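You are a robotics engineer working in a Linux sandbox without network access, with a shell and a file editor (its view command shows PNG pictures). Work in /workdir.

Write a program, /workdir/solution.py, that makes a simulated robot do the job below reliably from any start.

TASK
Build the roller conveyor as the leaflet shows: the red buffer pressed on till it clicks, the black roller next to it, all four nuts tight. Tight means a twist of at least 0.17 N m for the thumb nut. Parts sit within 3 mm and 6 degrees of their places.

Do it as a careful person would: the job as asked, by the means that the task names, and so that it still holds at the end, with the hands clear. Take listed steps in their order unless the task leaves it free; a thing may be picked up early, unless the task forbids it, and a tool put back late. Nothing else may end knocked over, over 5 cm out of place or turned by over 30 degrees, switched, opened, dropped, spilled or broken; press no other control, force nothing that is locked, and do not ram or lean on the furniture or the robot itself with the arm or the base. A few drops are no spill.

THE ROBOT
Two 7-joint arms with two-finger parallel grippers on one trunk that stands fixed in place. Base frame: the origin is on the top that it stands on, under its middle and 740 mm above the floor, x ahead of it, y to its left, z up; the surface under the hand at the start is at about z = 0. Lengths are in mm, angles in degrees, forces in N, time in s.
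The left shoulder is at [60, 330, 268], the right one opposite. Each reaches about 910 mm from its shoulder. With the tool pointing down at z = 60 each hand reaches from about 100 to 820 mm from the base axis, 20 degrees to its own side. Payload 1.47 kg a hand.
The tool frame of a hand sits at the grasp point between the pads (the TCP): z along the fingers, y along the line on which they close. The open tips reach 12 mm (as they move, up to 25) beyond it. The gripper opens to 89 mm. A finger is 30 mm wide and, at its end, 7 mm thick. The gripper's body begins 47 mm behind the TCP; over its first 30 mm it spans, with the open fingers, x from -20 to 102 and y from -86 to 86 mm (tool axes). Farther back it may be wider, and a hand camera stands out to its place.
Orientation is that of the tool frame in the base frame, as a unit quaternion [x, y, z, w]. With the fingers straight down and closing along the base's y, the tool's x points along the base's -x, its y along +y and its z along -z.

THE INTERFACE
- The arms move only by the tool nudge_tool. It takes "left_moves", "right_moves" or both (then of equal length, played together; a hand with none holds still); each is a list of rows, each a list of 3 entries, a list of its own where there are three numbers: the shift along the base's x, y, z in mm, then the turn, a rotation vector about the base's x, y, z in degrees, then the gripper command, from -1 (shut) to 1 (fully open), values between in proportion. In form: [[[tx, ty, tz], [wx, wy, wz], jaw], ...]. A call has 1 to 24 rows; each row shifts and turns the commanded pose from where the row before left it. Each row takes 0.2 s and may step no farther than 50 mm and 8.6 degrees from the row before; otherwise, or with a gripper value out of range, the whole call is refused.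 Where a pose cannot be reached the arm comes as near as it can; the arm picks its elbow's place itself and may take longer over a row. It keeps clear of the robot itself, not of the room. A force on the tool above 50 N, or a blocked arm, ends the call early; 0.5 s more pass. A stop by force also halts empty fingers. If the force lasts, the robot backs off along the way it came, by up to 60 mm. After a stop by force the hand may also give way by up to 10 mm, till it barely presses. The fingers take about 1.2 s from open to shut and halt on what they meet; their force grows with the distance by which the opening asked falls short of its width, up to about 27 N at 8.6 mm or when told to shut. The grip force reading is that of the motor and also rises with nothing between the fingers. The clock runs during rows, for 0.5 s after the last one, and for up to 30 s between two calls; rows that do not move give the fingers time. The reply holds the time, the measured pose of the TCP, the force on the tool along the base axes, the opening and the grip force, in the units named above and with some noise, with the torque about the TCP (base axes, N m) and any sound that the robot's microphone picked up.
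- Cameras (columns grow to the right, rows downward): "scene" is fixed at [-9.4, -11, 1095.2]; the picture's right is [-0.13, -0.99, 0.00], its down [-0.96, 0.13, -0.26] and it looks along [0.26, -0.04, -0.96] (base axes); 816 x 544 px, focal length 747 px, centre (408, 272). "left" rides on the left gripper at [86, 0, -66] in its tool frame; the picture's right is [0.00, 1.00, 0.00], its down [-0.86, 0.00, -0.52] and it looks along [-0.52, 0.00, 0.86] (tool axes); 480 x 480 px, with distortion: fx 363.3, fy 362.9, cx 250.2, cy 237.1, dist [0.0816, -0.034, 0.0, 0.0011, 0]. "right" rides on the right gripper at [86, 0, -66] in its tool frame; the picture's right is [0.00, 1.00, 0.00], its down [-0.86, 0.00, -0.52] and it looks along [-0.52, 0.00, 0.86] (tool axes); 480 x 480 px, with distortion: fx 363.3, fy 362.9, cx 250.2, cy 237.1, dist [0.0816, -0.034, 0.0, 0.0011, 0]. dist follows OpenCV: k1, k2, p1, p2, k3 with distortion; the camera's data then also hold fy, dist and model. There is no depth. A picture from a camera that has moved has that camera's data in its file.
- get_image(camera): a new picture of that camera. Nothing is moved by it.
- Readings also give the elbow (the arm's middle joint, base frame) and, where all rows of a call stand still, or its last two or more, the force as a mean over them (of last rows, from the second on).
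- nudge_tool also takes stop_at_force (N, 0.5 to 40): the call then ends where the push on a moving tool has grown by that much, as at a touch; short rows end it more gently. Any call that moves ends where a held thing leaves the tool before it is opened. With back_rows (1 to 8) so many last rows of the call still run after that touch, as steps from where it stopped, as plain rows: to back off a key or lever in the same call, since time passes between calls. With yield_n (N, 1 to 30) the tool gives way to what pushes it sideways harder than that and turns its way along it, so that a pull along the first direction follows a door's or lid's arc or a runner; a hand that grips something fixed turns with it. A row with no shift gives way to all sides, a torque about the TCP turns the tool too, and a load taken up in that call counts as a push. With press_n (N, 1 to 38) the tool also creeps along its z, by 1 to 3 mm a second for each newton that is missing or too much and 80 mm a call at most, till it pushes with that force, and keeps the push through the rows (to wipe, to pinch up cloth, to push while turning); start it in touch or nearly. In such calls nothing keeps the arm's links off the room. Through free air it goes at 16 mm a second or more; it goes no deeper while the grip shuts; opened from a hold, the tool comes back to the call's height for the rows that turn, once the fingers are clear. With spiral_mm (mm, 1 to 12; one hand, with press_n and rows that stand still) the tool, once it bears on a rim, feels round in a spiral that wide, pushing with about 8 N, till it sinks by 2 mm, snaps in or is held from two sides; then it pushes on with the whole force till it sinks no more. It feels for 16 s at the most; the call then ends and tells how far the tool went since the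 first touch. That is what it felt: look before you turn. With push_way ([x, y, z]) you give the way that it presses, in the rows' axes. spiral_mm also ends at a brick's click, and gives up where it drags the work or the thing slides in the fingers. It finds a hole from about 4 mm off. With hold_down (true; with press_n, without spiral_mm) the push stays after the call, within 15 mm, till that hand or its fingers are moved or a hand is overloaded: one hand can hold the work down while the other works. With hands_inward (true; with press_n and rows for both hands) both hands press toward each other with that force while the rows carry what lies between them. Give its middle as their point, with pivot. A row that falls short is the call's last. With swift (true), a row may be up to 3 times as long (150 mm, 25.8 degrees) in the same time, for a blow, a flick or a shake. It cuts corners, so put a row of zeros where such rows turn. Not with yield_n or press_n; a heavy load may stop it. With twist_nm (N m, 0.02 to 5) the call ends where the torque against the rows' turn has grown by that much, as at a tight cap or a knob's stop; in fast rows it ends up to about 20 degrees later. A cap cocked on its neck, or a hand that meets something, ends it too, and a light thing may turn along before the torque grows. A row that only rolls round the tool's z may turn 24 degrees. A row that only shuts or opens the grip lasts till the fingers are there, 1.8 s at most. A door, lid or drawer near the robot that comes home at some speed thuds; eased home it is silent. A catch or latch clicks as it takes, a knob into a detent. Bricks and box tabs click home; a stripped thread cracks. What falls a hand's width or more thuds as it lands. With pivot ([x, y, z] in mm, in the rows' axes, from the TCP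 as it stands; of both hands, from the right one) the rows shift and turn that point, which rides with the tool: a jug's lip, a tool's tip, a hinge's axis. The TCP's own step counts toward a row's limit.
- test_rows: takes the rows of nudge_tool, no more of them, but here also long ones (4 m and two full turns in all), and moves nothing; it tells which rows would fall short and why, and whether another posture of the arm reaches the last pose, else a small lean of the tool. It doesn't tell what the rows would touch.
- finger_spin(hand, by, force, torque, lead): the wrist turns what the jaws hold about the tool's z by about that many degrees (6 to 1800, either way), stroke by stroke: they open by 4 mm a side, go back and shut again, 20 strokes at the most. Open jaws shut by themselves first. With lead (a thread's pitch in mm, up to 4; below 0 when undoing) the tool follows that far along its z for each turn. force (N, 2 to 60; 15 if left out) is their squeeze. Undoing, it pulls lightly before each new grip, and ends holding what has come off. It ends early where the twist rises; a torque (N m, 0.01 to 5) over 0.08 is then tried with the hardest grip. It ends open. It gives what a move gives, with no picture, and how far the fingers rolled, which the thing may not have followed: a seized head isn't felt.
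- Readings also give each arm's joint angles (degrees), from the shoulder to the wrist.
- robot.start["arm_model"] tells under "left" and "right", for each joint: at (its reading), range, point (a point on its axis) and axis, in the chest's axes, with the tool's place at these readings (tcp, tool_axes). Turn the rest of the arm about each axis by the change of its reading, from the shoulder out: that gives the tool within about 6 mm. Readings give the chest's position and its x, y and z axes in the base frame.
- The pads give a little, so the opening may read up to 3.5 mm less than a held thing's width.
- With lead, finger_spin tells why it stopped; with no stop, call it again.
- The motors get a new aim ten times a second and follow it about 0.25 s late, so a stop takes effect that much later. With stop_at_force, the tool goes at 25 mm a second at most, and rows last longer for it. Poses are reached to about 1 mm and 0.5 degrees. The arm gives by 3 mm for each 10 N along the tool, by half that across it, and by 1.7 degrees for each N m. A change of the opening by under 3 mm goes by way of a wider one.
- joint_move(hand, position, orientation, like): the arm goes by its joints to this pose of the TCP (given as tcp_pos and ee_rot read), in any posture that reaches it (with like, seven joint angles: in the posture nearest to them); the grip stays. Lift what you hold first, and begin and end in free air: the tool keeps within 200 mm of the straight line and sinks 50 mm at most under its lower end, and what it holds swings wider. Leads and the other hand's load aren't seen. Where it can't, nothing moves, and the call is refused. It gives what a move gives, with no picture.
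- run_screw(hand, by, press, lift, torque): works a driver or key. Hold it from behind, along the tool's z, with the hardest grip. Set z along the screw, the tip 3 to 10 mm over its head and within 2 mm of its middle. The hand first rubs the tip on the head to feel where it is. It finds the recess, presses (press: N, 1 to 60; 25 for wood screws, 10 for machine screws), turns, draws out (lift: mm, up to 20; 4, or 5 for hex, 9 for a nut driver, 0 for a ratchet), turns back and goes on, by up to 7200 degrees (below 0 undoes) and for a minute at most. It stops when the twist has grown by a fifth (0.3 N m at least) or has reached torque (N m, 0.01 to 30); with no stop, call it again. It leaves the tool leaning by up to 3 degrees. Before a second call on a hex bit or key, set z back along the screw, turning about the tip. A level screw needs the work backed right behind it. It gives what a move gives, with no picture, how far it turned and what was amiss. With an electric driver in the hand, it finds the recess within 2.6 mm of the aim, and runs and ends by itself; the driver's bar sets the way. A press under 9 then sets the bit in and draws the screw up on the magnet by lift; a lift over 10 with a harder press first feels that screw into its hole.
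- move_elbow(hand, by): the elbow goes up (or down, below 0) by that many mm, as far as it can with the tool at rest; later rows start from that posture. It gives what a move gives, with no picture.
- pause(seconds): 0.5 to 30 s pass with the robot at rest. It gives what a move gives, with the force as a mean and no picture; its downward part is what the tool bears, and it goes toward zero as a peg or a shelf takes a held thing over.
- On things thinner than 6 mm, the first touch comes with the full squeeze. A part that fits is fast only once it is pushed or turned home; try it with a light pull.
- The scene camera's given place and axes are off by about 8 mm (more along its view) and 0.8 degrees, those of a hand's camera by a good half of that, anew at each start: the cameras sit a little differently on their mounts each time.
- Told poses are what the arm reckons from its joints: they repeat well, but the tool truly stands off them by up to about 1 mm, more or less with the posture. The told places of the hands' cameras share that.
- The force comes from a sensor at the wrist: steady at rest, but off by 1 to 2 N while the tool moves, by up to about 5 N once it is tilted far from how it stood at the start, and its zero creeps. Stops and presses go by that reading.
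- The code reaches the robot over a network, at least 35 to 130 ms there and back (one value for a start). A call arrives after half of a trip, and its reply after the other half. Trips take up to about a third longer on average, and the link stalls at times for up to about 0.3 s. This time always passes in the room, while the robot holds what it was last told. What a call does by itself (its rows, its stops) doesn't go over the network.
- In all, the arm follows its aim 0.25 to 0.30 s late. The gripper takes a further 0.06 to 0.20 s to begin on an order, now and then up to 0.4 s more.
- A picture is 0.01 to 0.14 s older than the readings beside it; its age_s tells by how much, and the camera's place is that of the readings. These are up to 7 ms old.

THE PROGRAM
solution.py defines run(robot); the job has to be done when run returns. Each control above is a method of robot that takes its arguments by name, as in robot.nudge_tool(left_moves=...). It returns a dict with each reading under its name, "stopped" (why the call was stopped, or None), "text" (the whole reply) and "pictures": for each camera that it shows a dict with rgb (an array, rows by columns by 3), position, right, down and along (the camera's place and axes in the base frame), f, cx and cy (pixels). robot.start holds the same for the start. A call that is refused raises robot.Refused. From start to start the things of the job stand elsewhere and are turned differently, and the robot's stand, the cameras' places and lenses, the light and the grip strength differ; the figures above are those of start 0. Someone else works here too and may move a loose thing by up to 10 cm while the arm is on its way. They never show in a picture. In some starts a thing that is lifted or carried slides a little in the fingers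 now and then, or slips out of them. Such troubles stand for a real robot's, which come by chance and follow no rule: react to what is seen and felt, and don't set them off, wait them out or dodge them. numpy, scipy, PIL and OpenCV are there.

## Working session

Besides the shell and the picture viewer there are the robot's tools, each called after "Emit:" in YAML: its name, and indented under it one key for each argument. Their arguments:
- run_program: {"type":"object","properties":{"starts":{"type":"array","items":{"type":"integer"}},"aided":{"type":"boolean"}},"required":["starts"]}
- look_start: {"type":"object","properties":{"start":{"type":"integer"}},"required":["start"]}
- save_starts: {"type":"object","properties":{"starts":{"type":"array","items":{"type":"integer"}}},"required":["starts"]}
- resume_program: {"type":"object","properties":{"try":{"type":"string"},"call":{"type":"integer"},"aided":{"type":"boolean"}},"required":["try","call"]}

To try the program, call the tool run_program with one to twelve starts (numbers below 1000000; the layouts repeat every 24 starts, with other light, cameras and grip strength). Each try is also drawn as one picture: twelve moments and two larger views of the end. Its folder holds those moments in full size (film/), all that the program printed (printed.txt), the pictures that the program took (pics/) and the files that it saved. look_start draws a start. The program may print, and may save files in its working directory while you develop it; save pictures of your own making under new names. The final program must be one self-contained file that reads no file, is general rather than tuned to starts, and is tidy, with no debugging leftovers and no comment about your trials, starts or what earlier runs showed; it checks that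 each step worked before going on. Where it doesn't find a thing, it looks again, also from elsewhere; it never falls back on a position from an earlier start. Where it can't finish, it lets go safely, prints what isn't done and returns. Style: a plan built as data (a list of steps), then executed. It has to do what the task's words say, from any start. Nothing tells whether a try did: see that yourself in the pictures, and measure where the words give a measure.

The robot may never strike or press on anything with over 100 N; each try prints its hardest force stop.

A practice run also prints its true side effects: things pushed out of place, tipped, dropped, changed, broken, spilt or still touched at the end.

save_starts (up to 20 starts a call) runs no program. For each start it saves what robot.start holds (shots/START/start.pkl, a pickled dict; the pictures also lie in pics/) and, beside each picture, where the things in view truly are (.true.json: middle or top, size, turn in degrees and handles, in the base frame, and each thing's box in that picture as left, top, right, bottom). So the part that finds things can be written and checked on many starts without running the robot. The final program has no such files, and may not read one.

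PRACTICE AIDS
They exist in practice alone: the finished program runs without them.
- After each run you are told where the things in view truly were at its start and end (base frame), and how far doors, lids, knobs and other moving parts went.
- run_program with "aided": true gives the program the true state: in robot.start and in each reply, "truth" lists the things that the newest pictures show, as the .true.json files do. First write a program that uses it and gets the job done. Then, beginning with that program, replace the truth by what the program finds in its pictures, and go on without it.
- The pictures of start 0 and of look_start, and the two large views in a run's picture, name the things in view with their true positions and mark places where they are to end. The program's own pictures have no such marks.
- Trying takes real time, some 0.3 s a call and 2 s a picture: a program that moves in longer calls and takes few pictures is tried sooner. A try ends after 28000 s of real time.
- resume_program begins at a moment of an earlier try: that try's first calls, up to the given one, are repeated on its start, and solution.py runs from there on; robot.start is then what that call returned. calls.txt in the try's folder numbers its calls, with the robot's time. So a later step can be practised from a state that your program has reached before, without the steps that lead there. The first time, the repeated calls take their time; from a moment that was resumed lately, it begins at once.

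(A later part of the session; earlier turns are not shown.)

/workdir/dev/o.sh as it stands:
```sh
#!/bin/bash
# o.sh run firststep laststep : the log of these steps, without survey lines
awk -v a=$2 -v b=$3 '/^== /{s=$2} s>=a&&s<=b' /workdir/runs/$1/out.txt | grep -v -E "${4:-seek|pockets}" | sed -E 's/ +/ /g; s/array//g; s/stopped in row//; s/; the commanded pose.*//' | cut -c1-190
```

Emit:
run_program:
  starts: [16,22,0,3,5,17]

```text
start 16: the program ran to its end; ended at 798 s after 328 calls; force stops 0; side effects: none; picture: runs/023_start16/film.png
truly, at the start (base frame, mm): leg sleeve middle [293.0, 281.0, 24.0], turned -88.0 degrees; leg sleeve middle [341.0, 387.0, 24.0], turned -88.0 degrees; leg sleeve middle [343.0, 335.0, 24.0], turned -88.0 degrees; leg sleeve middle [345.0, 283.0, 24.0], turned -88.0 degrees; side rail middle [418.0, -146.0, 11.0], turned -90.0 degrees; guide bar middle [422.0, 228.0, 7.0], turned -85.0 degrees; side rail middle [454.0, -160.0, 11.0], turned -90.0 degrees; guide bar middle [471.0, 194.0, 7.0], turned -92.0 degrees; steel roller middle [232.0, -202.0, 18.0], turned -73.0 degrees; steel roller middle [244.0, -242.0, 18.0], turned -73.0 degrees; steel roller middle [268.0, -322.0, 18.0], turned -73.0 degrees; steel roller middle [281.0, -362.0, 18.0], turned -73.0 degrees; steel roller middle [293.0, -402.0, 18.0], turned -73.0 degrees; brake roller middle [256.0, -282.0, 18.0], turned -73.0 degrees; thumb nut middle [237.0, 383.0, 17.0], turned -88.0 degrees; thumb nut middle [239.0, 331.0, 17.0], turned -88.0 degrees
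truly, at the end (base frame, mm): leg sleeve middle [190.0, 40.0, 15.0], turned -8.0 degrees; leg sleeve middle [255.0, 163.0, 23.0], turned 159.0 degrees; side rail middle [418.0, -146.0, 11.0], turned -90.0 degrees; guide bar middle [422.0, 228.0, 7.0], turned -85.0 degrees; side rail middle [454.0, -160.0, 11.0], turned -90.0 degrees; guide bar middle [471.0, 194.0, 7.0], turned -92.0 degrees; steel roller middle [232.0, -202.0, 18.0], turned -73.0 degrees; steel roller middle [244.0, -242.0, 18.0], turned -73.0 degrees; steel roller middle [268.0, -322.0, 18.0], turned -73.0 degrees; steel roller middle [281.0, -362.0, 18.0], turned -73.0 degrees; steel roller middle [293.0, -402.0, 18.0], turned -73.0 degrees; brake roller middle [256.0, -282.0, 18.0], turned -73.0 degrees; thumb nut middle [237.0, 383.0, 17.0], turned -88.0 degrees; thumb nut middle [239.0, 331.0, 17.0], turned -88.0 degrees; thumb nut middle [242.0, 279.0, 17.0], turned -88.0 degrees; thumb nut middle [289.0, 385.0, 17.0], turned -88.0 degrees
leg sleeve 1 of 4 in its place: the leg sleeve has fallen
leg sleeve 2 of 4 in its place: the leg sleeve has fallen
leg sleeve 3 of 4 in its place: the leg sleeve has fallen
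leg sleeve 3 of 4 in its place: the leg sleeve isn't where it was
leg sleeve 4 of 4 in its place: the leg sleeve has fallen
leg sleeve 4 of 4 in its place: the left arm doesn't get up (out of reach)
leg sleeve 4 of 4 in its place: the left arm doesn't get up (out of reach)
leg sleeve 4 of 4 in its place: the left arm doesn't get up (out of reach)
leg sleeve 4 of 4 in its place: the left arm doesn't get up (out of reach)
leg sleeve 4 of 4 in its place: the left arm doesn't get up (out of reach)
leg sleeve 4 of 4 in its place: the left arm doesn't get up (out of reach)
hands clear: the left arm doesn't get up (out of reach)
hands clear: the left arm doesn't get up (out of reach)
hands clear: the left arm doesn't get up (out of reach)
hands clear: the left arm doesn't get up (out of reach)
hands clear: the left arm doesn't get up (out of reach)
hands clear: the left arm doesn't get up (out of reach)
hands clear: the left arm doesn't get up (out of reach)
hands clear: the left arm doesn't get up (out of reach)
hands clear: the left arm doesn't get up (out of reach)
Not done: leg sleeve 4 of 4 in its place; side rail 1 of 2 in its place; side rail 2 of 2 in its place; steel roller 1 of 5 in its place; steel roller

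start 22: the program ran to its end; ended at 1531 s after 696 calls; force stops 0; side effects: none; picture: runs/023_start22/film.png
truly, at the start (base frame, mm): leg sleeve middle [248.0, 271.0, 24.0], turned -110.0 degrees; leg sleeve middle [332.0, 351.0, 24.0], turned -110.0 degrees; leg sleeve middle [315.0, 302.0, 24.0], turned -110.0 degrees; leg sleeve middle [297.0, 253.0, 24.0], turned -110.0 degrees; side rail middle [400.0, -143.0, 11.0], turned -94.0 degrees; guide bar middle [414.0, 249.0, 7.0], turned -83.0 degrees; side rail middle [467.0, -114.0, 11.0], turned -87.0 degrees; guide bar middle [472.0, 199.0, 7.0], turned -88.0 degrees; steel roller middle [251.0, -189.0, 18.0], turned -77.0 degrees; steel roller middle [261.0, -230.0, 18.0], turned -77.0 degrees; steel roller middle [279.0, -312.0, 18.0], turned -77.0 degrees; steel roller middle [288.0, -353.0, 18.0], turned -77.0 degrees; steel roller middle [297.0, -394.0, 18.0], turned -77.0 degrees; brake roller middle [270.0, -271.0, 18.0], turned -77.0 degrees; thumb nut middle [235.0, 387.0, 17.0], turned -110.0 degrees; thumb nut middle [217.0, 338.0, 17.0], turned -110.0 degrees
truly, at the end (base frame, mm): leg sleeve middle [348.0, -73.0, 23.0], turned 22.0 degrees; leg sleeve middle [256.0, -72.0, 23.0], turned -90.0 degrees; leg sleeve middle [257.0, 163.0, 23.0], turned -105.0 degrees; leg sleeve middle [349.0, 163.0, 23.0], turned 4.0 degrees; side rail middle [348.0, 46.0, 49.0], turned -90.0 degrees; guide bar middle [349.0, 45.0, 67.0], turned -90.0 degrees; side rail middle [256.0, 45.0, 49.0], turned -90.0 degrees; guide bar middle [256.0, 45.0, 67.0], turned -90.0 degrees; steel roller middle [302.0, -8.0, 54.0], turned -90.0 degrees; steel roller middle [301.0,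 28.0, 54.0], turned -90.0 degrees; steel roller middle [301.0, 64.0, 54.0], turned -90.0 degrees; steel roller middle [302.0, 99.0, 54.0], turned 90.0 degrees; steel roller middle [300.0, 136.0, 54.0], turned -90.0 degrees; brake roller middle [301.0, -44.0, 54.0], turned -90.0 degrees; thumb nut middle [348.0, 163.0, 88.0], turned -105.0 degrees; thumb nut middle [256.0, 163.0, 88.0], turned -124.0 degrees
leg sleeve 1 of 4 in its place: the leg sleeve has fallen
leg sleeve 2 of 4 in its place: the leg sleeve has fallen
steel roller 2 of 5 in its place: the steel roller has fallen
steel roller 2 of 5 in its place: the steel roller isn't where it was
steel roller 5 of 5 in its place: the steel roller has fallen
thumb nut 3 of 4 in its place: the thumb nut has fallen
The conveyor is built.

start 0: the program crashed; ended at 289 s after 116 calls; force stops 0; side effects: none; picture: runs/023_start0/film.png
truly, at the start (base frame, mm): leg sleeve middle [262.0, 231.0, 24.0], turned -86.0 degrees; leg sleeve middle [306.0, 339.0, 24.0], turned -86.0 degrees; leg sleeve middle [310.0, 287.0, 24.0], turned -86.0 degrees; leg sleeve middle [314.0, 235.0, 24.0], turned -86.0 degrees; side rail middle [412.0, -156.0, 11.0], turned -90.0 degrees; guide bar middle [423.0, 161.0, 7.0], turned -90.0 degrees; side rail middle [470.0, -76.0, 11.0], turned -87.0 degrees; guide bar middle [476.0, 222.0, 7.0], turned -87.0 degrees; steel roller middle [228.0, -185.0, 18.0], turned -62.0 degrees; steel roller middle [248.0, -222.0, 18.0], turned -62.0 degrees; steel roller middle [287.0, -296.0, 18.0], turned -62.0 degrees; steel roller middle [307.0, -333.0, 18.0], turned -62.0 degrees; steel roller middle [326.0, -370.0, 18.0], turned -62.0 degrees; brake roller middle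 [268.0, -259.0, 18.0], turned -62.0 degrees; thumb nut middle [202.0, 331.0, 17.0], turned -86.0 degrees; thumb nut middle [206.0, 279.0, 17.0], turned -86.0 degrees
truly, at the end (base frame, mm): leg sleeve middle [363.0, 237.0, 8.0], turned 176.0 degrees; leg sleeve middle [306.0, 339.0, 24.0], turned -86.0 degrees; leg sleeve middle [310.0, 287.0, 24.0], turned -86.0 degrees; leg sleeve middle [369.0, 317.0, 15.0], turned 67.0 degrees; side rail middle [412.0, -156.0, 11.0], turned -90.0 degrees; guide bar middle [423.0, 161.0, 7.0], turned -90.0 degrees; side rail middle [470.0, -76.0, 11.0], turned -87.0 degrees; guide bar middle [476.0, 222.0, 7.0], turned -87.0 degrees; steel roller middle [228.0, -185.0, 18.0], turned -62.0 degrees; steel roller middle [248.0, -222.0, 18.0], turned -62.0 degrees; steel roller middle [287.0, -296.0, 18.0], turned -62.0 degrees; steel roller middle [307.0, -333.0, 18.0], turned -62.0 degrees; steel roller middle [326.0, -370.0, 18.0], turned -62.0 degrees; brake roller middle [268.0, -259.0, 18.0], turned -62.0 degrees; thumb nut middle [202.0, 331.0, 17.0], turned -86.0 degrees; thumb nut middle [206.0, 279.0, 17.0], turned -86.0 degrees
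leg sleeve 1 of 4 in its place: the leg sleeve has fallen
Traceback (most recent call last):
  File "solution.py", line 1946, in run
    try: _run(r)
         ~~~~^^^
  File "solution.py", line 1812, in run
    undone = carry_out(builder, BUILDING)
  File "solution.py", line 1801, in carry_out
    step.skill(builder, *step.arguments)
    ~~~~~~~~~~^^^^^^^^^^^^^^^^^^^^^^^^^^
  File "solution.py", line 1933, in skill
    return step.skill(builder, *a)
           ~~~~~~~~~~^^^^^^^^^^^^^
  File "solution.py", line 1658, in install
    if not self.fetch(kind):
           ~~~~~~~~~~^^^^^^
  File "solution.py", line 1649, in fetch
    self.make_ready(parts[0])
    ~~~~~~~~~~~~~~~^^^^^^^^^^
  File "solution.py", line 1489, in make_ready
    self.lay_aside(thing)
    ~~~~~~~~~~~~~~^^^^^^^
  File "solution.py", line 1495, in lay_aside
    hindrance = bench.hindrance(thing, *waiting)
  File "solution.py", line 1882, in g
    try: r = f(self, *a, **k)
             ~^^^^^^^^^^^^^^^
  File "solution.py", line 850, in hindrance
    top_layer * (self.all_of(PLATE)[0].gap_to(thing) < 40)):
    ~~~~~~~~~~^~~~~~~~~~~~~~~~~~~~~~~~~~~~~~~~~~~~~~~~~~~~
TypeError: can't multiply sequence by non-int of type 'numpy.bool'

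start 3: the program ran to its end; ended at 1394 s after 627 calls; force stops 0; side effects: none; picture: runs/023_start3/film.png
truly, at the start (base frame, mm): leg sleeve middle [310.0, 281.0, 24.0], turned -75.0 degrees; leg sleeve middle [333.0, 395.0, 24.0], turned -75.0 degrees; leg sleeve middle [347.0, 345.0, 24.0], turned -75.0 degrees; leg sleeve middle [360.0, 294.0, 24.0], turned -75.0 degrees; side rail middle [418.0, -129.0, 11.0], turned -87.0 degrees; guide bar middle [433.0, 189.0, 7.0], turned -95.0 degrees; side rail middle [462.0, -102.0, 11.0], turned -92.0 degrees; guide bar middle [480.0, 192.0, 7.0], turned -90.0 degrees; steel roller middle [296.0, -197.0, 18.0], turned -86.0 degrees; steel roller middle [299.0, -239.0, 18.0], turned -86.0 degrees; steel roller middle [304.0, -323.0, 18.0], turned -86.0 degrees; steel roller middle [307.0, -365.0, 18.0], turned -86.0 degrees; steel roller middle [309.0, -407.0, 18.0], turned -86.0 degrees; brake roller middle [301.0, -281.0, 18.0], turned -86.0 degrees; thumb nut middle [233.0, 368.0, 17.0], turned -75.0 degrees; thumb nut middle [246.0, 317.0, 17.0], turned -75.0 degrees
truly, at the end (base frame, mm): leg sleeve middle [348.0, 163.0, 23.0], turned -75.0 degrees; leg sleeve middle [256.0, -73.0, 23.0], turned -80.0 degrees; leg sleeve middle [256.0, 164.0, 23.0], turned -74.0 degrees; side rail middle [256.0, 46.0, 49.0], turned -90.0 degrees; guide bar middle [349.0, 44.0, 67.0], turned -90.0 degrees; side rail middle [348.0, 45.0, 49.0], turned -90.0 degrees; guide bar middle [256.0, 44.0, 67.0], turned -90.0 degrees; steel roller middle [301.0, -9.0, 54.0], turned -90.0 degrees; steel roller middle [301.0, 27.0, 54.0], turned -90.0 degrees; steel roller middle [302.0, 64.0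, 54.0], turned -91.0 degrees; steel roller middle [302.0, 100.0, 54.0], turned -90.0 degrees; steel roller middle [302.0, 135.0, 54.0], turned -90.0 degrees; brake roller middle [301.0, -45.0, 54.0], turned -90.0 degrees; thumb nut middle [256.0, -73.0, 88.0], turned -74.0 degrees; thumb nut middle [348.0, -73.0, 88.0], turned -74.0 degrees; thumb nut middle [348.0, 163.0, 88.0], turned -70.0 degrees
leg sleeve 3 of 4 in its place: the leg sleeve has fallen
leg sleeve 4 of 4 in its place: the leg sleeve has fallen
side rail 1 of 2 in its place: the side rail has fallen
steel roller 4 of 5 in its place: the steel roller has fallen
thumb nut 3 of 4 in its place: the thumb nut has fallen
thumb nut 4 of 4 in its place: the thumb nut has fallen
The conveyor is built.

start 5: the program ran to its end; ended at 1502 s after 681 calls; force stops 0; side effects: none; picture: runs/023_start5/film.png
truly, at the start (base frame, mm): leg sleeve middle [265.0, 271.0, 24.0], turned -68.0 degrees; leg sleeve middle [275.0, 387.0, 24.0], turned -68.0 degrees; leg sleeve middle [294.0, 338.0, 24.0], turned -68.0 degrees; leg sleeve middle [313.0, 290.0, 24.0], turned -68.0 degrees; side rail middle [420.0, -110.0, 11.0], turned -89.0 degrees; guide bar middle [438.0, 255.0, 7.0], turned -91.0 degrees; side rail middle [470.0, -155.0, 11.0], turned -92.0 degrees; guide bar middle [477.0, 218.0, 7.0], turned -90.0 degrees; steel roller middle [287.0, -187.0, 18.0], turned -82.0 degrees; steel roller middle [292.0, -229.0, 18.0], turned -82.0 degrees; steel roller middle [304.0, -312.0, 18.0], turned -82.0 degrees; steel roller middle [309.0, -354.0, 18.0], turned -82.0 degrees; steel roller middle [315.0, -395.0, 18.0], turned -82.0 degrees; brake roller middle [298.0, -270.0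, 18.0], turned -82.0 degrees; thumb nut middle [178.0, 348.0, 17.0], turned -68.0 degrees; thumb nut middle [198.0, 300.0, 17.0], turned -68.0 degrees
truly, at the end (base frame, mm): leg sleeve middle [348.0, 164.0, 23.0], turned -75.0 degrees; leg sleeve middle [256.0, -73.0, 23.0], turned -84.0 degrees; leg sleeve middle [256.0, 164.0, 23.0], turned -75.0 degrees; side rail middle [348.0, 45.0, 49.0], turned -90.0 degrees; guide bar middle [348.0, 45.0, 67.0], turned -90.0 degrees; side rail middle [256.0, 46.0, 49.0], turned -90.0 degrees; guide bar middle [256.0, 46.0, 67.0], turned -90.0 degrees; steel roller middle [303.0, -8.0, 54.0], turned -90.0 degrees; steel roller middle [302.0, 27.0, 54.0], turned -90.0 degrees; steel roller middle [302.0, 64.0, 54.0], turned -90.0 degrees; steel roller middle [302.0, 100.0, 54.0], turned -90.0 degrees; steel roller middle [302.0, 136.0, 54.0], turned -90.0 degrees; brake roller middle [302.0, -44.0, 54.0], turned -90.0 degrees; thumb nut middle [256.0, 163.0, 88.0], turned -72.0 degrees; thumb nut middle [348.0, -73.0, 88.0], turned 105.0 degrees; thumb nut middle [348.0, 163.0, 88.0], turned -69.0 degrees
leg sleeve 4 of 4 in its place: the leg sleeve has fallen
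steel roller 1 of 5 in its place: the steel roller has fallen
steel roller 5 of 5 in its place: the steel roller has fallen
black roller 1 of 1 in its place: the black roller has fallen
thumb nut 1 of 4 in its place: the thumb nut has fallen
thumb nut 2 of 4 in its place: the thumb nut has fallen
The conveyor is built.

start 17: the program ran to its end; ended at 1284 s after 599 calls; force stops 0; side effects: none; picture: runs/023_start17/film.png
truly, at the start (base frame, mm): leg sleeve middle [248.0, 223.0, 24.0], turned -61.0 degrees; leg sleeve middle [242.0, 339.0, 24.0], turned -61.0 degrees; leg sleeve middle [268.0, 293.0, 24.0], turned -61.0 degrees; leg sleeve middle [293.0, 248.0, 24.0], turned -61.0 degrees; side rail middle [406.0, -156.0, 11.0], turned -88.0 degrees; guide bar middle [392.0, 256.0, 7.0], turned -80.0 degrees; side rail middle [447.0, -133.0, 11.0], turned -90.0 degrees; guide bar middle [466.0, 225.0, 7.0], turned -87.0 degrees; steel roller middle [317.0, -140.0, 18.0], turned -93.0 degrees; steel roller middle [315.0, -181.0, 18.0], turned -93.0 degrees; steel roller middle [310.0, -265.0, 18.0], turned -93.0 degrees; steel roller middle [308.0, -307.0, 18.0], turned -93.0 degrees; steel roller middle [306.0, -349.0, 18.0], turned -93.0 degrees; brake roller middle [312.0, -223.0, 18.0], turned -93.0 degrees; thumb nut middle [151.0, 288.0, 17.0], turned -61.0 degrees; thumb nut middle [177.0, 242.0, 17.0], turned -61.0 degrees
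truly, at the end (base frame, mm): leg sleeve middle [348.0, 163.0, 23.0], turned -54.0 degrees; leg sleeve middle [256.0, -72.0, 23.0], turned -68.0 degrees; leg sleeve middle [256.0, 163.0, 23.0], turned -53.0 degrees; leg sleeve middle [348.0, -72.0, 23.0], turned -54.0 degrees; side rail middle [256.0, 45.0, 49.0], turned -90.0 degrees; guide bar middle [349.0, 44.0, 67.0], turned -90.0 degrees; side rail middle [348.0, 45.0, 49.0], turned -90.0 degrees; guide bar middle [256.0, 45.0, 67.0], turned -90.0 degrees; steel roller middle [301.0, -9.0, 54.0], turned -90.0 degrees; steel roller middle [302.0, 27.0, 54.0], turned -90.0 degrees; steel roller middle [302.0, 63.0, 54.0], turned -90.0 degrees; steel roller middle [302.0, 100.0, 54.0], turned -90.0 degrees; steel roller middle [302.0, 136.0, 54.0], turned -90.0 degrees; brake roller middle [302.0, -45.0, 54.0], turned -90.0 degrees; thumb nut middle [256.0, -73.0, 88.0], turned -164.0 degrees; thumb nut middle [348.0, -73.0, 88.0], turned -50.0 degrees
side rail 1 of 2 in its place: the side rail has fallen
steel roller 2 of 5 in its place: the steel roller has fallen
steel roller 3 of 5 in its place: the steel roller has fallen
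thumb nut 2 of 4 in its place: the thumb nut has fallen
thumb nut 4 of 4 in its place: the thumb nut has fallen
The conveyor is built.
```

```bash
cd /workdir; dev/o.sh 023_start16 4 7 'seek|refit|held|surveyed' | head -75; echo ======; dev/o.sh 023_start0 4 7 'seek|refit|held|surveyed' | head -24
```

```text
== 4 leg sleeve 1 of 4 in its place call 41 clock 73.8 wall 156
 grasp 1 ('left', 'leg sleeve', ([293.67, 281.5 , 45. , 107.4 ]), 'tilt', 0.0, 0.0) 1.4
 hold [293.9 281.2 44.7 107.5] 17.1
 INJECT leg sleeve 2 7 [337.1 187.5 149.4 105.53]
!!! leg sleeve 1 of 4 in its place: the leg sleeve has fallen
 recover1 call 51
 IDENT leg sleeve [21, 22, 23] [293. 281. 24. -0.] -> 0.65 [293, 281, 24, 0] q 0 tilt 0.0 8
 grasp 1 ('left', 'leg sleeve', ([292.91, 280.72, 45. , 105. ]), 'tilt', 0.0, 0.0) 0.3
 hold [293.4 280.4 45. 104.95] 17.9
 lower True off [ 0.65 -0. -0.5 ] 0.07 goal [347.35 163.2 44. 105.04]
== 5 leg sleeve 2 of 4 in its place call 88 clock 214.8 wall 385
 grasp 1 ('left', 'leg sleeve', ([345.7 , 283.63, 45. , 107.39]), 'tilt', 0.0, 0.0) 0.8
 hold [345.1 282.5 45.1 107.5] 17.1
 HEARD thud
 INJECT leg sleeve 12 16 [348. -73.2 135.9 105.11]
!!! leg sleeve 2 of 4 in its place: the leg sleeve has fallen
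 recover2 call 100
 IDENT leg sleeve [32, 33, 34] [346. -2. 23. -0.] -> 0.71 [345, -3, 22, -3] q 0 tilt 0.6 10
 grasp 1 ('right', 'leg sleeve', ([ 345.52, -2.92, 42.74, -108.03]), 'tilt', 0.6, 0.0) 0.2
 hold [ 345.1 -3.4 43.7 -108.39] 17.6
 lower True off [-0.05 -0.07 -1.23] 0.08 goal [347.75 -72.63 44.93 -90.08]
== 6 leg sleeve 3 of 4 in its place call 135 clock 331.6 wall 597
 grasp 1 ('left', 'leg sleeve', ([343.41, 335.63, 45. , 107.35]), 'tilt', 0.0, 0.0) 0.5
 hold [343.4 335.2 45.3 107.25] 17.1
 HEARD thud
 INJECT leg sleeve 9 11 [255.7 163.7 136.3 104.95]
!!! leg sleeve 3 of 4 in its place: the leg sleeve has fallen
 recover3 call 148
 IDENT leg sleeve [43, 44, 45] [280. 165. 17. 147.] -> 0.55 [280, 165, 16, 147] q 1 tilt 4.2 8
 grasp 1 None 0.0
 grasp 1536 ('left', 'leg sleeve', ([293.44, 157.84, 38.55, 146.82]), 'tilt', 4.2, 2.0) 22.0
!!! leg sleeve 3 of 4 in its place: the leg sleeve isn't where it was
 recover4 call 172
 IDENT leg sleeve [50, 51, 52] [335. 84. 17. 146.] -> 0.55 [334, 85, 16, 146] q 1 tilt 5.8 9
 grasp 1 None 0.1
 grasp 1536 ('left', 'leg sleeve', ([333.03, 82.85, 38.74, 146.07]), 'tilt', 5.8, -0.5) 19.7
 hold [332.8 82.6 38.8 146.09] 16.8
 SET DOWN 1 [410. 60. 9. -60.] tool [410.5 59.1 81.5 120.1] [ 42.2 8.4 -4.5 133.6 1. 38. -23. ] 0.2
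 grasp 1 ('left', 'leg sleeve', ([414.49, 52.23, 29.65, 120. ]), 'tilt', 20.0, 0.0) 0.0
 hold [414.2 51.7 29.5 120.56] 16.8
 SET DOWN 0 [470. 360. 15. -90.] tool [469.6 428.4 41. 89.95] [ -6.2 53.9 -40.3 101.7 66.7 111.8 -167.1] 1.3
 grasp 1 ('left', 'leg sleeve', ([470., 360., 36., 105.]), 'tilt', 0.0, 0.0) 0.2
 hold [470.8 360. 35.8 105.21] 17.6
 lower True off [ 0.04 -0.3 -0.1 ] -0.09 goal [255.26 163.5 43.8 105.04]
== 7 leg sleeve 4 of 4 in its place call 232 clock 615.0 wall 1036
 grasp 1 ('left', 'leg sleeve', ([341.42, 387.51, 45. , 107.42]), 'tilt', 0.0, 0.0) 0.2
 hold [341.7 386.9 45.3 107.25] 17.1
 HEARD thud
 INJECT leg sleeve 11 16 [271. 12.9 150.2 117.74]
!!! leg sleeve 4 of 4 in its place: the leg sleeve has fallen
 recover5 call 242
 IDENT leg sleeve [63, 64, 65] [311. 133. 17. 157.] -> 0.58 [310, 133, 17, 157] q 1 tilt 0.0 6
 grasp 1 None 0.0
 grasp 1536 ('left', 'leg sleeve', ([304.57, 135.28, 39.22, 156.56]), 'tilt', 15.0, 0.2) 22.1
 hold [304.4 136. 39.6 156.26] 16.8
 SET DOWN 1 [190. 100. 9. -60.] tool [180.4 117.3 79.7 119.86] [ 92.9 -58.9 -56.4 180.3 -67.7 46.8 39.9] 0.2
 grasp 1 ('left', 'leg sleeve', ([194.49, 92.23, 29.65, 120. ]), 'tilt', 20.0, 0.0) 0.0
 hold [195.5 93. 29.4 119.8] 16.5
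 SET DOWN 0 [190. 40. 15. 60.] tool [ 155.7 -18.9 40.9 -120.03] [ 98.8 48.3 -7. 96. -22.7 100.9 160.9] 0.9
 test_rows left hand would fall short: row 1, 2 (row 1: the arm would meet the other arm; short by 89.0 mm and 0.0 degree
 test_rows left hand would fall short: row 1, 2 (row 1: the arm would meet the other arm; short by 89.0 mm and 0.0 degree
 test_rows left hand would fall short: row 1, 2, 3, 4, 5, 6, 7, 8 (row 1: the arm would meet the other arm; short by 89.0
 test_rows left hand would fall short: row 1, 2 (row 1: the arm would meet the other arm; short by 89.0 mm and 0.0 degree
 test_rows left hand would fall short: row 1, 2, 3, 4, 5, 6, 7, 8 (row 1: the arm would meet the other arm; short by 89.0
 test_rows left hand would fall short: row 1, 2 (row 1: the arm would meet the other arm; short by 89.0 mm and 0.0 degree
 test_rows left hand would fall short: row 1, 2, 3, 4, 5, 6, 7, 8, 9 (row 1: the arm would meet the other arm; short by 8
 test_rows left hand would fall short: row 1, 2 (row 1: the arm would meet the other arm; short by 89.0 mm and 0.0 degree
 test_rows left hand would fall short: row 1, 2, 3, 4, 5, 6, 7, 8, 9 (row 1: the arm would meet the other arm; short by 8
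 test_rows left hand would fall short: row 1, 2 (row 1: the arm would meet the other arm; short by 89.0 mm and 0.0 degree
 test_rows left hand would fall short: row 1, 2, 3, 4, 5, 6, 7, 8, 9 (row 1: the arm would meet the other arm; short by 8
 test_rows left hand would fall short: row 1, 2 (row 1: the arm would meet the other arm; short by 89.0 mm and 0.0 degree
!!! leg sleeve 4 of 4 in its place: the left arm doesn't get up (out of reach)
 recover6 call 300
!!! leg sleeve 4 of 4 in its place: the left arm doesn't get up (out of reach)
 recover7 call 302
======
== 4 leg sleeve 1 of 4 in its place call 41 clock 75.4 wall 147
 grasp 1 ('left', 'leg sleeve', ([262.14, 231.2 , 45. , 109.57]), 'tilt', 0.0, 0.0) 1.2
 hold [261.2 230.5 44.7 109.7] 17.3
 HEARD thud
 INJECT leg sleeve 4 8 [347.7 163.2 135.9 105.44]
!!! leg sleeve 1 of 4 in its place: the leg sleeve has fallen
 recover1 call 53
 IDENT leg sleeve [21, 22, 23] [362. 237. 9. 87.] -> 0.65 [320, 256, 18, 72] q 1 tilt 0.0 9
 IDENT leg sleeve [24, 25, 26] [137. 362. 29. 27.] -> 0.05 [172, 331, 11, 94] q 1 tilt 3.3 6
 IDENT leg sleeve [27, 28, 29] [513. -91. 35. -0.] -> 0.18 [492, -83, 10, 0] q 1 tilt 9.2 7
 IDENT leg sleeve [30, 31, 32] [141. 296. 15. 0.] -> 0.11 [172, 309, 10, 95] q 1 tilt 0.9 8
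 grasp 1 ('left', 'leg sleeve', ([317.13, 247.36, 38.65, 71.83]), 'tilt', 20.0, 0.0) 0.0
 hold [315.6 246.1 39.2 71.72] 16.8
 SET DOWN 0 [370. 320. 15. -90.] tool [369.1 386.9 42.9 89.86] [ 87.4 -46.6 -130.9 130.7 16.8 67.8 -141.1] 0.4
 grasp 1 None 0.0
 grasp 1536 None 24.9
Traceback (most recent call last):
 File "solution.py", line 1946, in run
 try: _run(r)
 ~~~~^^^
 File "solution.py", line 1812, in run
 undone = carry_out(builder, BUILDING)
 File "solution.py", line 1801, in carry_out
 step.skill(builder, *step.arguments)
```

```bash
cd /workdir; for s in 22 3 5 17; do echo "=== $s"; grep -E "INJECT|IDENT|SET DOWN|HINDR|!!!|PASSED|test_rows|JOINT|grasp [0-9]+ None" runs/023_start$s/out.txt | sed -E 's/ +/ /g; s/tool.*//; s/\[[0-9]+, [0-9]+, [0-9]+\] //' | cut -c1-120; done
```

```text
=== 22
!!! leg sleeve 1 of 4 in its place: the leg sleeve has fallen
 IDENT leg sleeve [385. 201. 15. -0.] -> 0.87 [385, 201, 15, 0] q 0 tilt 0.0 10
 INJECT leg sleeve 5 10 [306.5 70.4 149.3 109.12]
!!! leg sleeve 2 of 4 in its place: the leg sleeve has fallen
 IDENT leg sleeve [351. 199. 9. 19.] -> 0.63 [351, 199, 9, 20] q 1 tilt 0.0 9
 grasp 1 None 0.0
 SET DOWN 1 [410. 60. 9. 30.] 
 SET DOWN 0 [510. 340. 15. -90.] 
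 INJECT steel roller 13 18 [ 299. 42.9 150.3 -178.05]
!!! steel roller 2 of 5 in its place: the steel roller has fallen
 IDENT steel roller [ 296. -148. 10. 156.] -> 0.29 [298, -143, 10, 156] q 0 tilt 0.0 8
 IDENT steel roller [521. -54. 30. 90.] -> 0.11 [565, -75, 28, 90] q 0 tilt 0.8 7
 JOINT_MOVE right [38.7, -78.7, -46.5, 134.2, -49.4, 110.0, -25.1]
 IDENT steel roller [311. 65. 62. 90.] -> 0.05 [306, 59, 18, 82] q 0 tilt 0.0 14
 grasp 1 None 0.0
 SET DOWN 0 [ 370. -160. 9.7 60. ] 
!!! steel roller 2 of 5 in its place: the steel roller isn't where it was
 IDENT steel roller [ 361. -148. 30. 61.] -> 0.33 [367, -159, 8, 60] q 0 tilt 7.1 11
 IDENT steel roller [521. -54. 30. 90.] -> 0.08 [561, -74, 32, 97] q 0 tilt 30.0 9
 JOINT_MOVE right [38.8, -78.6, -46.6, 134.2, -49.3, 110.1, -25.0]
 IDENT steel roller [311. 65. 62. 90.] -> 0.04 [308, 61, 15, 83] q 0 tilt 9.4 14
 grasp 1 None 0.0
 SET DOWN 0 [ 370. -160. 9.7 60. ] 
 INJECT steel roller 2 7 [ 273.2 -111.1 149.5 -172.89]
!!! steel roller 5 of 5 in its place: the steel roller has fallen
 IDENT steel roller [ 250. -183. 15. 13.] -> 0.49 [252, -189, 17, 12] q 0 tilt 7.8 10
 grasp 1 None 0.0
 INJECT thumb nut 9 11 [255.6 163.9 127.7 119.84]
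!!! thumb nut 3 of 4 in its place: the thumb nut has fallen
 IDENT thumb nut [279. 233. 8. -0.] -> 0.6 [279, 233, 8, 1] q 0 tilt 0.0 12
!!! The conveyor is built.
=== 3
 INJECT leg sleeve 5 10 [256.5 162.8 149.2 105.37]
!!! leg sleeve 3 of 4 in its place: the leg sleeve has fallen
 IDENT leg sleeve [307. 262. 24. 0.] -> 0.81 [307, 262, 24, 0] q 0 tilt 0.0 7
 INJECT leg sleeve 13 18 [260.7 -43.6 150.1 119.17]
!!! leg sleeve 4 of 4 in its place: the leg sleeve has fallen
 IDENT leg sleeve [278. 77. 23. 0.] -> 0.66 [278, 77, 23, 0] q 0 tilt 0.0 10
 INJECT side rail 4 9 [380.4 42. 149.6 -90.81]
!!! side rail 1 of 2 in its place: the side rail has fallen
 IDENT side rail [ 418. -129. 11. 93.] -> 0.7 [462, -97, 11, 88] q 0 tilt 0.0 42
 IDENT side rail [416. -93. 11. 93.] -> 0.61 [418, -128, 11, 93] q 0 tilt 0.0 29
 INJECT steel roller 10 15 [301.9 27.7 93.8 179.77]
!!! steel roller 4 of 5 in its place: the steel roller has fallen
 IDENT steel roller [302. -51. 62. 175.] -> 0.37 [301, -51, 62, -2] q 0 tilt 3.3 13
 grasp 1 None 0.0
 SET DOWN 0 [430. -40. 9.7 60. ] 
 grasp 4 None 0.1
 SET DOWN 0 [450. 300. 7. 90.] 
 INJECT thumb nut 10 13 [255.7 163.1 127.4 104.95]
!!! thumb nut 3 of 4 in its place: the thumb nut has fallen
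 IDENT thumb nut [ 268. 231. 32. -145.] -> 0.54 [265, 233, 12, -75] q 1 tilt 0.0 11
 grasp 1 None 0.0
 SET DOWN 1 [410. 240. 11.7 -60. ] 
 SET DOWN 0 [450. 240. 8. -90.] 
 grasp 1 None 0.0
 INJECT thumb nut 4 9 [253.1 219.9 149.9 104.29]
!!! thumb nut 4 of 4 in its place: the thumb nut has fallen
 IDENT thumb nut [247. 346. 17. 0.] -> 0.53 [247, 346, 17, 1] q 0 tilt 0.0 10
!!! The conveyor is built.
=== 5
 INJECT leg sleeve 2 7 [270.2 271.6 149.4 113.57]
!!! leg sleeve 4 of 4 in its place: the leg sleeve has fallen
 IDENT leg sleeve [275. 385. 24. -0.] -> 0.73 [275, 386, 24, 2] q 0 tilt 0.0 6
 INJECT steel roller 4 9 [ 312.1 -247.4 150.1 -174.16]
!!! steel roller 1 of 5 in its place: the steel roller has fallen
 IDENT steel roller [ 332. -430. 10. 64.] -> 0.42 [331, -429, 13, 66] q 0 tilt 8.4 11
 grasp 1 None 0.0
 SET DOWN 0 [ 350. -480. 9.7 60. ] 
 INJECT steel roller 1 6 [ 291.9 -127. 149.4 -174.73]
!!! steel roller 5 of 5 in its place: the steel roller has fallen
 IDENT steel roller [ 286. -182. 15. 8.] -> 0.49 [287, -188, 17, 8] q 0 tilt 2.6 7
 INJECT black roller 7 12 [ 301.4 -45.2 149.6 -179.89]
!!! black roller 1 of 1 in its place: the black roller has fallen
 IDENT black roller [ 309. -134. 10. 13.] -> 0.6 [308, -134, 10, 13] q 0 tilt 0.0 9
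 grasp 1 None 0.0
 SET DOWN 0 [ 410. -160. 9.7 -30. ] 
 grasp 1 None 0.1
 INJECT thumb nut 7 11 [347.3 163.9 128.5 119.74]
!!! thumb nut 1 of 4 in its place: the thumb nut has fallen
 IDENT thumb nut [296. 212. 8. 0.] -> 0.5 [296, 212, 8, 0] q 2 tilt 0.0 13
 IDENT thumb nut [294. 254. 17. -0.] -> 0.49 [295, 251, 17, 5] q 0 tilt 0.0 15
 grasp 1 None 0.4
 SET DOWN 2 [410. 220. 8. -90.] 
 SET DOWN 1 [450. 320. 11.7 -90. ] 
 SET DOWN 0 [450. 320. 8. -90.] 
 INJECT thumb nut 0 5 [421.1 208. 149.4 105.11]
!!! thumb nut 2 of 4 in its place: the thumb nut has fallen
 IDENT thumb nut [495. 341. 8. -0.] -> 0.5 [496, 341, 8, 0] q 2 tilt 0.0 11
 SET DOWN 1 [470. 320. 11.7 -90. ] 
 SET DOWN 0 [470. 300. 8. -90.] 
!!! The conveyor is built.
=== 17
 INJECT side rail 8 12 [347.5 85.5 128.6 -89.92]
!!! side rail 1 of 2 in its place: the side rail has fallen
 IDENT side rail [381. -14. 11. 92.] -> 0.62 [382, -15, 11, 92] q 0 tilt 0.0 50
 IDENT side rail [ 406. -156. 11. 92.] -> 0.58 [406, -156, 11, 92] q 0 tilt 0.0 38
 INJECT steel roller 13 18 [ 302.1 99.2 149. -180. ]
!!! steel roller 2 of 5 in its place: the steel roller has fallen
 IDENT steel roller [301. -2. 18. 175.] -> 0.38 [302, -29, 63, 1] q 0 tilt 13.0 8
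 INJECT steel roller 3 8 [ 306.6 -146.1 149.7 177.71]
!!! steel roller 3 of 5 in its place: the steel roller has fallen
 IDENT steel roller [ 310. -266. 15. 177.] -> 0.5 [310, -265, 17, 177] q 0 tilt 6.8 8
 grasp 1 None 0.0
 grasp 1 None 0.1
 INJECT thumb nut 0 5 [285. 273.6 149.8 107.41]
!!! thumb nut 2 of 4 in its place: the thumb nut has fallen
 IDENT thumb nut [280. 302. 17. 0.] -> 0.48 [280, 302, 17, 1] q 0 tilt 0.0 12
 INJECT thumb nut 3 8 [253.4 225.4 149.9 107.41]
!!! thumb nut 4 of 4 in its place: the thumb nut has fallen
 IDENT thumb nut [283. 347. 28. 0.] -> 0.34 [283, 349, 17, 3] q 2 tilt 0.0 12
 IDENT thumb nut [526. 122. 28. 0.] -> 0.12 [525, 130, 52, 173] q 1 tilt 10.3 14
 SET DOWN 1 [290. 440. 11.7 -60. ] 
 SET DOWN 0 [290. 440. 8. -60.] 
!!! The conveyor is built.
```

```bash
cd /workdir; dev/o.sh 023_start22 11 11 'seek|surveyed' | cut -c1-150 | head -40; dev/o.sh 023_start3 18 19 'seek|surveyed' | cut -c1-150 | head -20; cat dev/sh.py
```

```text
== 11 steel roller 2 of 5 in its place call 257 clock 575.0 wall 931
 grasp 1 ('right', 'steel roller', ([ 288.46, -352.78, 35. , -167.23]), 'tilt', 0.0, 0.0) 0.1
 v55 refit steel roller [ 289.37 -353.08 18. -167.5 ] d [ 0.9 -0.3] [0.66 0.88 1. ]
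 hold [ 288.8 -353.8 35.2 -167.71] 19.2
 INJECT steel roller 13 18 [ 299. 42.9 150.3 -178.05]
 v56 refit steel roller [ 303.27 99.36 54. -179.15] d [ 1.7 -0.9] [0.19 0.4 0.81]
!!! steel roller 2 of 5 in its place: the steel roller has fallen
 recover3 call 267
 IDENT steel roller [60, 61, 62] [ 296. -148. 10. 156.] -> 0.29 [298, -143, 10, 156] q 0 tilt 0.0 8
 IDENT steel roller [63, 64, 65] [521. -54. 30. 90.] -> 0.11 [565, -75, 28, 90] q 0 tilt 0.8 7
 JOINT_MOVE right [38.7, -78.7, -46.5, 134.2, -49.4, 110.0, -25.1]
 IDENT steel roller [66, 67, 68] [311. 65. 62. 90.] -> 0.05 [306, 59, 18, 82] q 0 tilt 0.0 14
 grasp 1 None 0.0
 grasp 1392 ('right', 'steel roller', ([ 331.27, -157.72, 27.2 , -23.93]), 'tilt', 0.0, 0.2) 13.8
 v69 refit steel roller [ 297.88 -143.55 9.7 156.01] d [-0.5 -0.4] [0.61 0.53 0.97]
 hold [ 330.8 -157.3 25.8 -24.13] 19.7
 SET DOWN 0 [ 370. -160. 9.7 60. ] tool [ 352.2 -191.7 76. -119.9] [ 99.9 -45.9 -78.7 153.1 -57.9 56.1 7.4] 0.2
 grasp 1 ('right', 'steel roller', ([ 370. , -160. , 26.7, -120. ]), 'tilt', 0.0, 0.0) 0.0
 v70 refit steel roller [ 370.33 -159.84 9.7 -117.59] d [0.3 0.2] [0.2 0.48 1. ]
!!! steel roller 2 of 5 in its place: the steel roller isn't where it was
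 recover4 call 327
 IDENT steel roller [74, 75, 76] [ 361. -148. 30. 61.] -> 0.33 [367, -159, 8, 60] q 0 tilt 7.1 11
 IDENT steel roller [77, 78, 79] [521. -54. 30. 90.] -> 0.08 [561, -74, 32, 97] q 0 tilt 30.0 9
 JOINT_MOVE right [38.8, -78.6, -46.6, 134.2, -49.3, 110.1, -25.0]
 IDENT steel roller [80, 81, 82] [311. 65. 62. 90.] -> 0.04 [308, 61, 15, 83] q 0 tilt 9.4 14
 grasp 1 None 0.0
 grasp 1392 ('right', 'steel roller', ([ 359.39, -167.7 , 28.54, -119.69]), 'tilt', 7.1, -0.5) 4.8
 v83 refit steel roller [ 366.88 -158.49 8.11 60.56] d [-0.6 0.2] [0.39 0.59 1. ]
 hold [ 358.7 -167.3 28.5 -119.6] 19.2
 SET DOWN 0 [ 370. -160. 9.7 60. ] tool [ 364. -170. 79. -120.] [ 97.2 -23.3 -72.9 152. -35.2 40.9 -6.2] 0.3
 grasp 1 ('left', 'steel roller', ([ 370. , -160. , 26.7, 60. ]), 'tilt', 0.0, 0.0) 0.0
 v84 refit steel roller [ 369.72 -159.71 9.7 60.19] d [-0.3 0.3] [0.68 0.37 1. ]
 hold [ 370.6 -159.9 26.2 59.9] 19.2
 v85 held [ 0.32 0. 16.5 ] -> [ 0.59 0.29 16.5 ] [0. 0.16 0.02] [0.74 0.83 1. ] 19.2 
 lower True off [ 0.71 -0.25 0.2 ] 0.01 goal [ 301.49 99.75 70.5 -179.89]
 v86 refit steel roller [ 302.63 99.2 54. -179.88] d [ 0.6 -0.3] [0.7 0.9 1. ]
== 18 guide bar 1 of 2 in its place call 411 clock 927.0 wall 1498
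 grasp 4 ('left', 'guide bar', ([429.84, 149.8 , 30.5 , 85.39]), 'tilt', 0.0, 0.0) 0.2
 v92 refit guide bar [432.53 189.79 7. 85.4 ] d [-0.5 0.1] [0.94 0.97 0.97]
 hold [429.6 149.7 31. 85.3] 16.0
 v93 held [-40.23 0. 23.94] -> [-40.53 0.11 23.94] [ 0. -0.26 -0.08] [0.53 0.85 0.58] 16.0 
 lower True off [ 0.67 -0.56 -0.32] 0.15 goal [347.93 5.06 91.12 90.01]
 v94 refit guide bar [348.68 45.22 67. 90.15] d [ 0.9 -0.3] [0.55 0.7 0.98]
== 19 guide bar 2 of 2 in its place call 429 clock 951.6 wall 1540
 grasp 4 None 0.1
 grasp 2112 ('left', 'guide bar', ([478.92, 292.55, 27.49, 90.5 ]), 'tilt', 0.0, 1.2) 10.5
 v95 refit guide bar [479.44 192.3 7. 90.51] d [-0.4 -0.3] [0.9 0.93 0.44]
 hold [478.7 292.3 26.9 90.32] 16.0
 SET DOWN 0 [450. 300. 7. 90.] tool [449.5 399.9 76.6 90.16] [ 82.8 -32.8 -93.6 140.3 -46.4 48. -66.2] 0.3
 grasp 4 ('left', 'guide bar', ([450. , 260. , 30.5, 90. ]), 'tilt', 0.0, 0.0) 0.1
 v96 refit guide bar [449.83 299.39 7. 90.32] d [-0.2 -0.6] [0.94 0.96 0.97]
 hold [450. 259.9 30. 90.08] 16.0
 v97 held [-39.46 0. 23.06] -> [-39.82 0.15 23.06] [ 0. -0.02 -0.14] [0.6 0.83 0.58] 16.0 
 lower True off [ 0.27 -0.81 -0.27] 0.13 goal [255.93 5.51 90.07 89.96]
 v98 refit guide bar [255.87 45.59 67. 90.15] d [0.1 0.3] [0.58 0.75 0.97]
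# usage: sh.py run v1 v2 ... [-s scale] [-c cols]  (draws recorded fits)
from dv import *
import sys
a=sys.argv[1:];opt={'-s':0.7,'-c':3}
for k in opt:
    if k in a:i=a.index(k);opt[k]=float(a[i+1]);del a[i:i+2]
K={k.name:k for k in (*KIT,PLATE,LEAFLET)};ims=[];lab=[];run=None
for x in a:
    if 'start' in x:run=x;D=stream(f'/workdir/runs/{run}/views.pkl');L=stream(f'/workdir/runs/{run}/looks.pkl');continue
    d=D[int(x)];v=View(d['pic'],d['tcp'],d['opening'],d['mount'])
    ims.append(overlay(v,[(l['pose'],K[l['kind']].outline) for l in L if l['view']==int(x)],opt['-s'],None,100));lab.append(run.split('start')[1]+':'+x)
grid(ims,int(opt['-c']),'a',1,lab)
```

```bash
cd /workdir/dev; python3 sh.py 023_start22 69 70 83 74 75 76 -s 0.9
```

```text
(no output)
```

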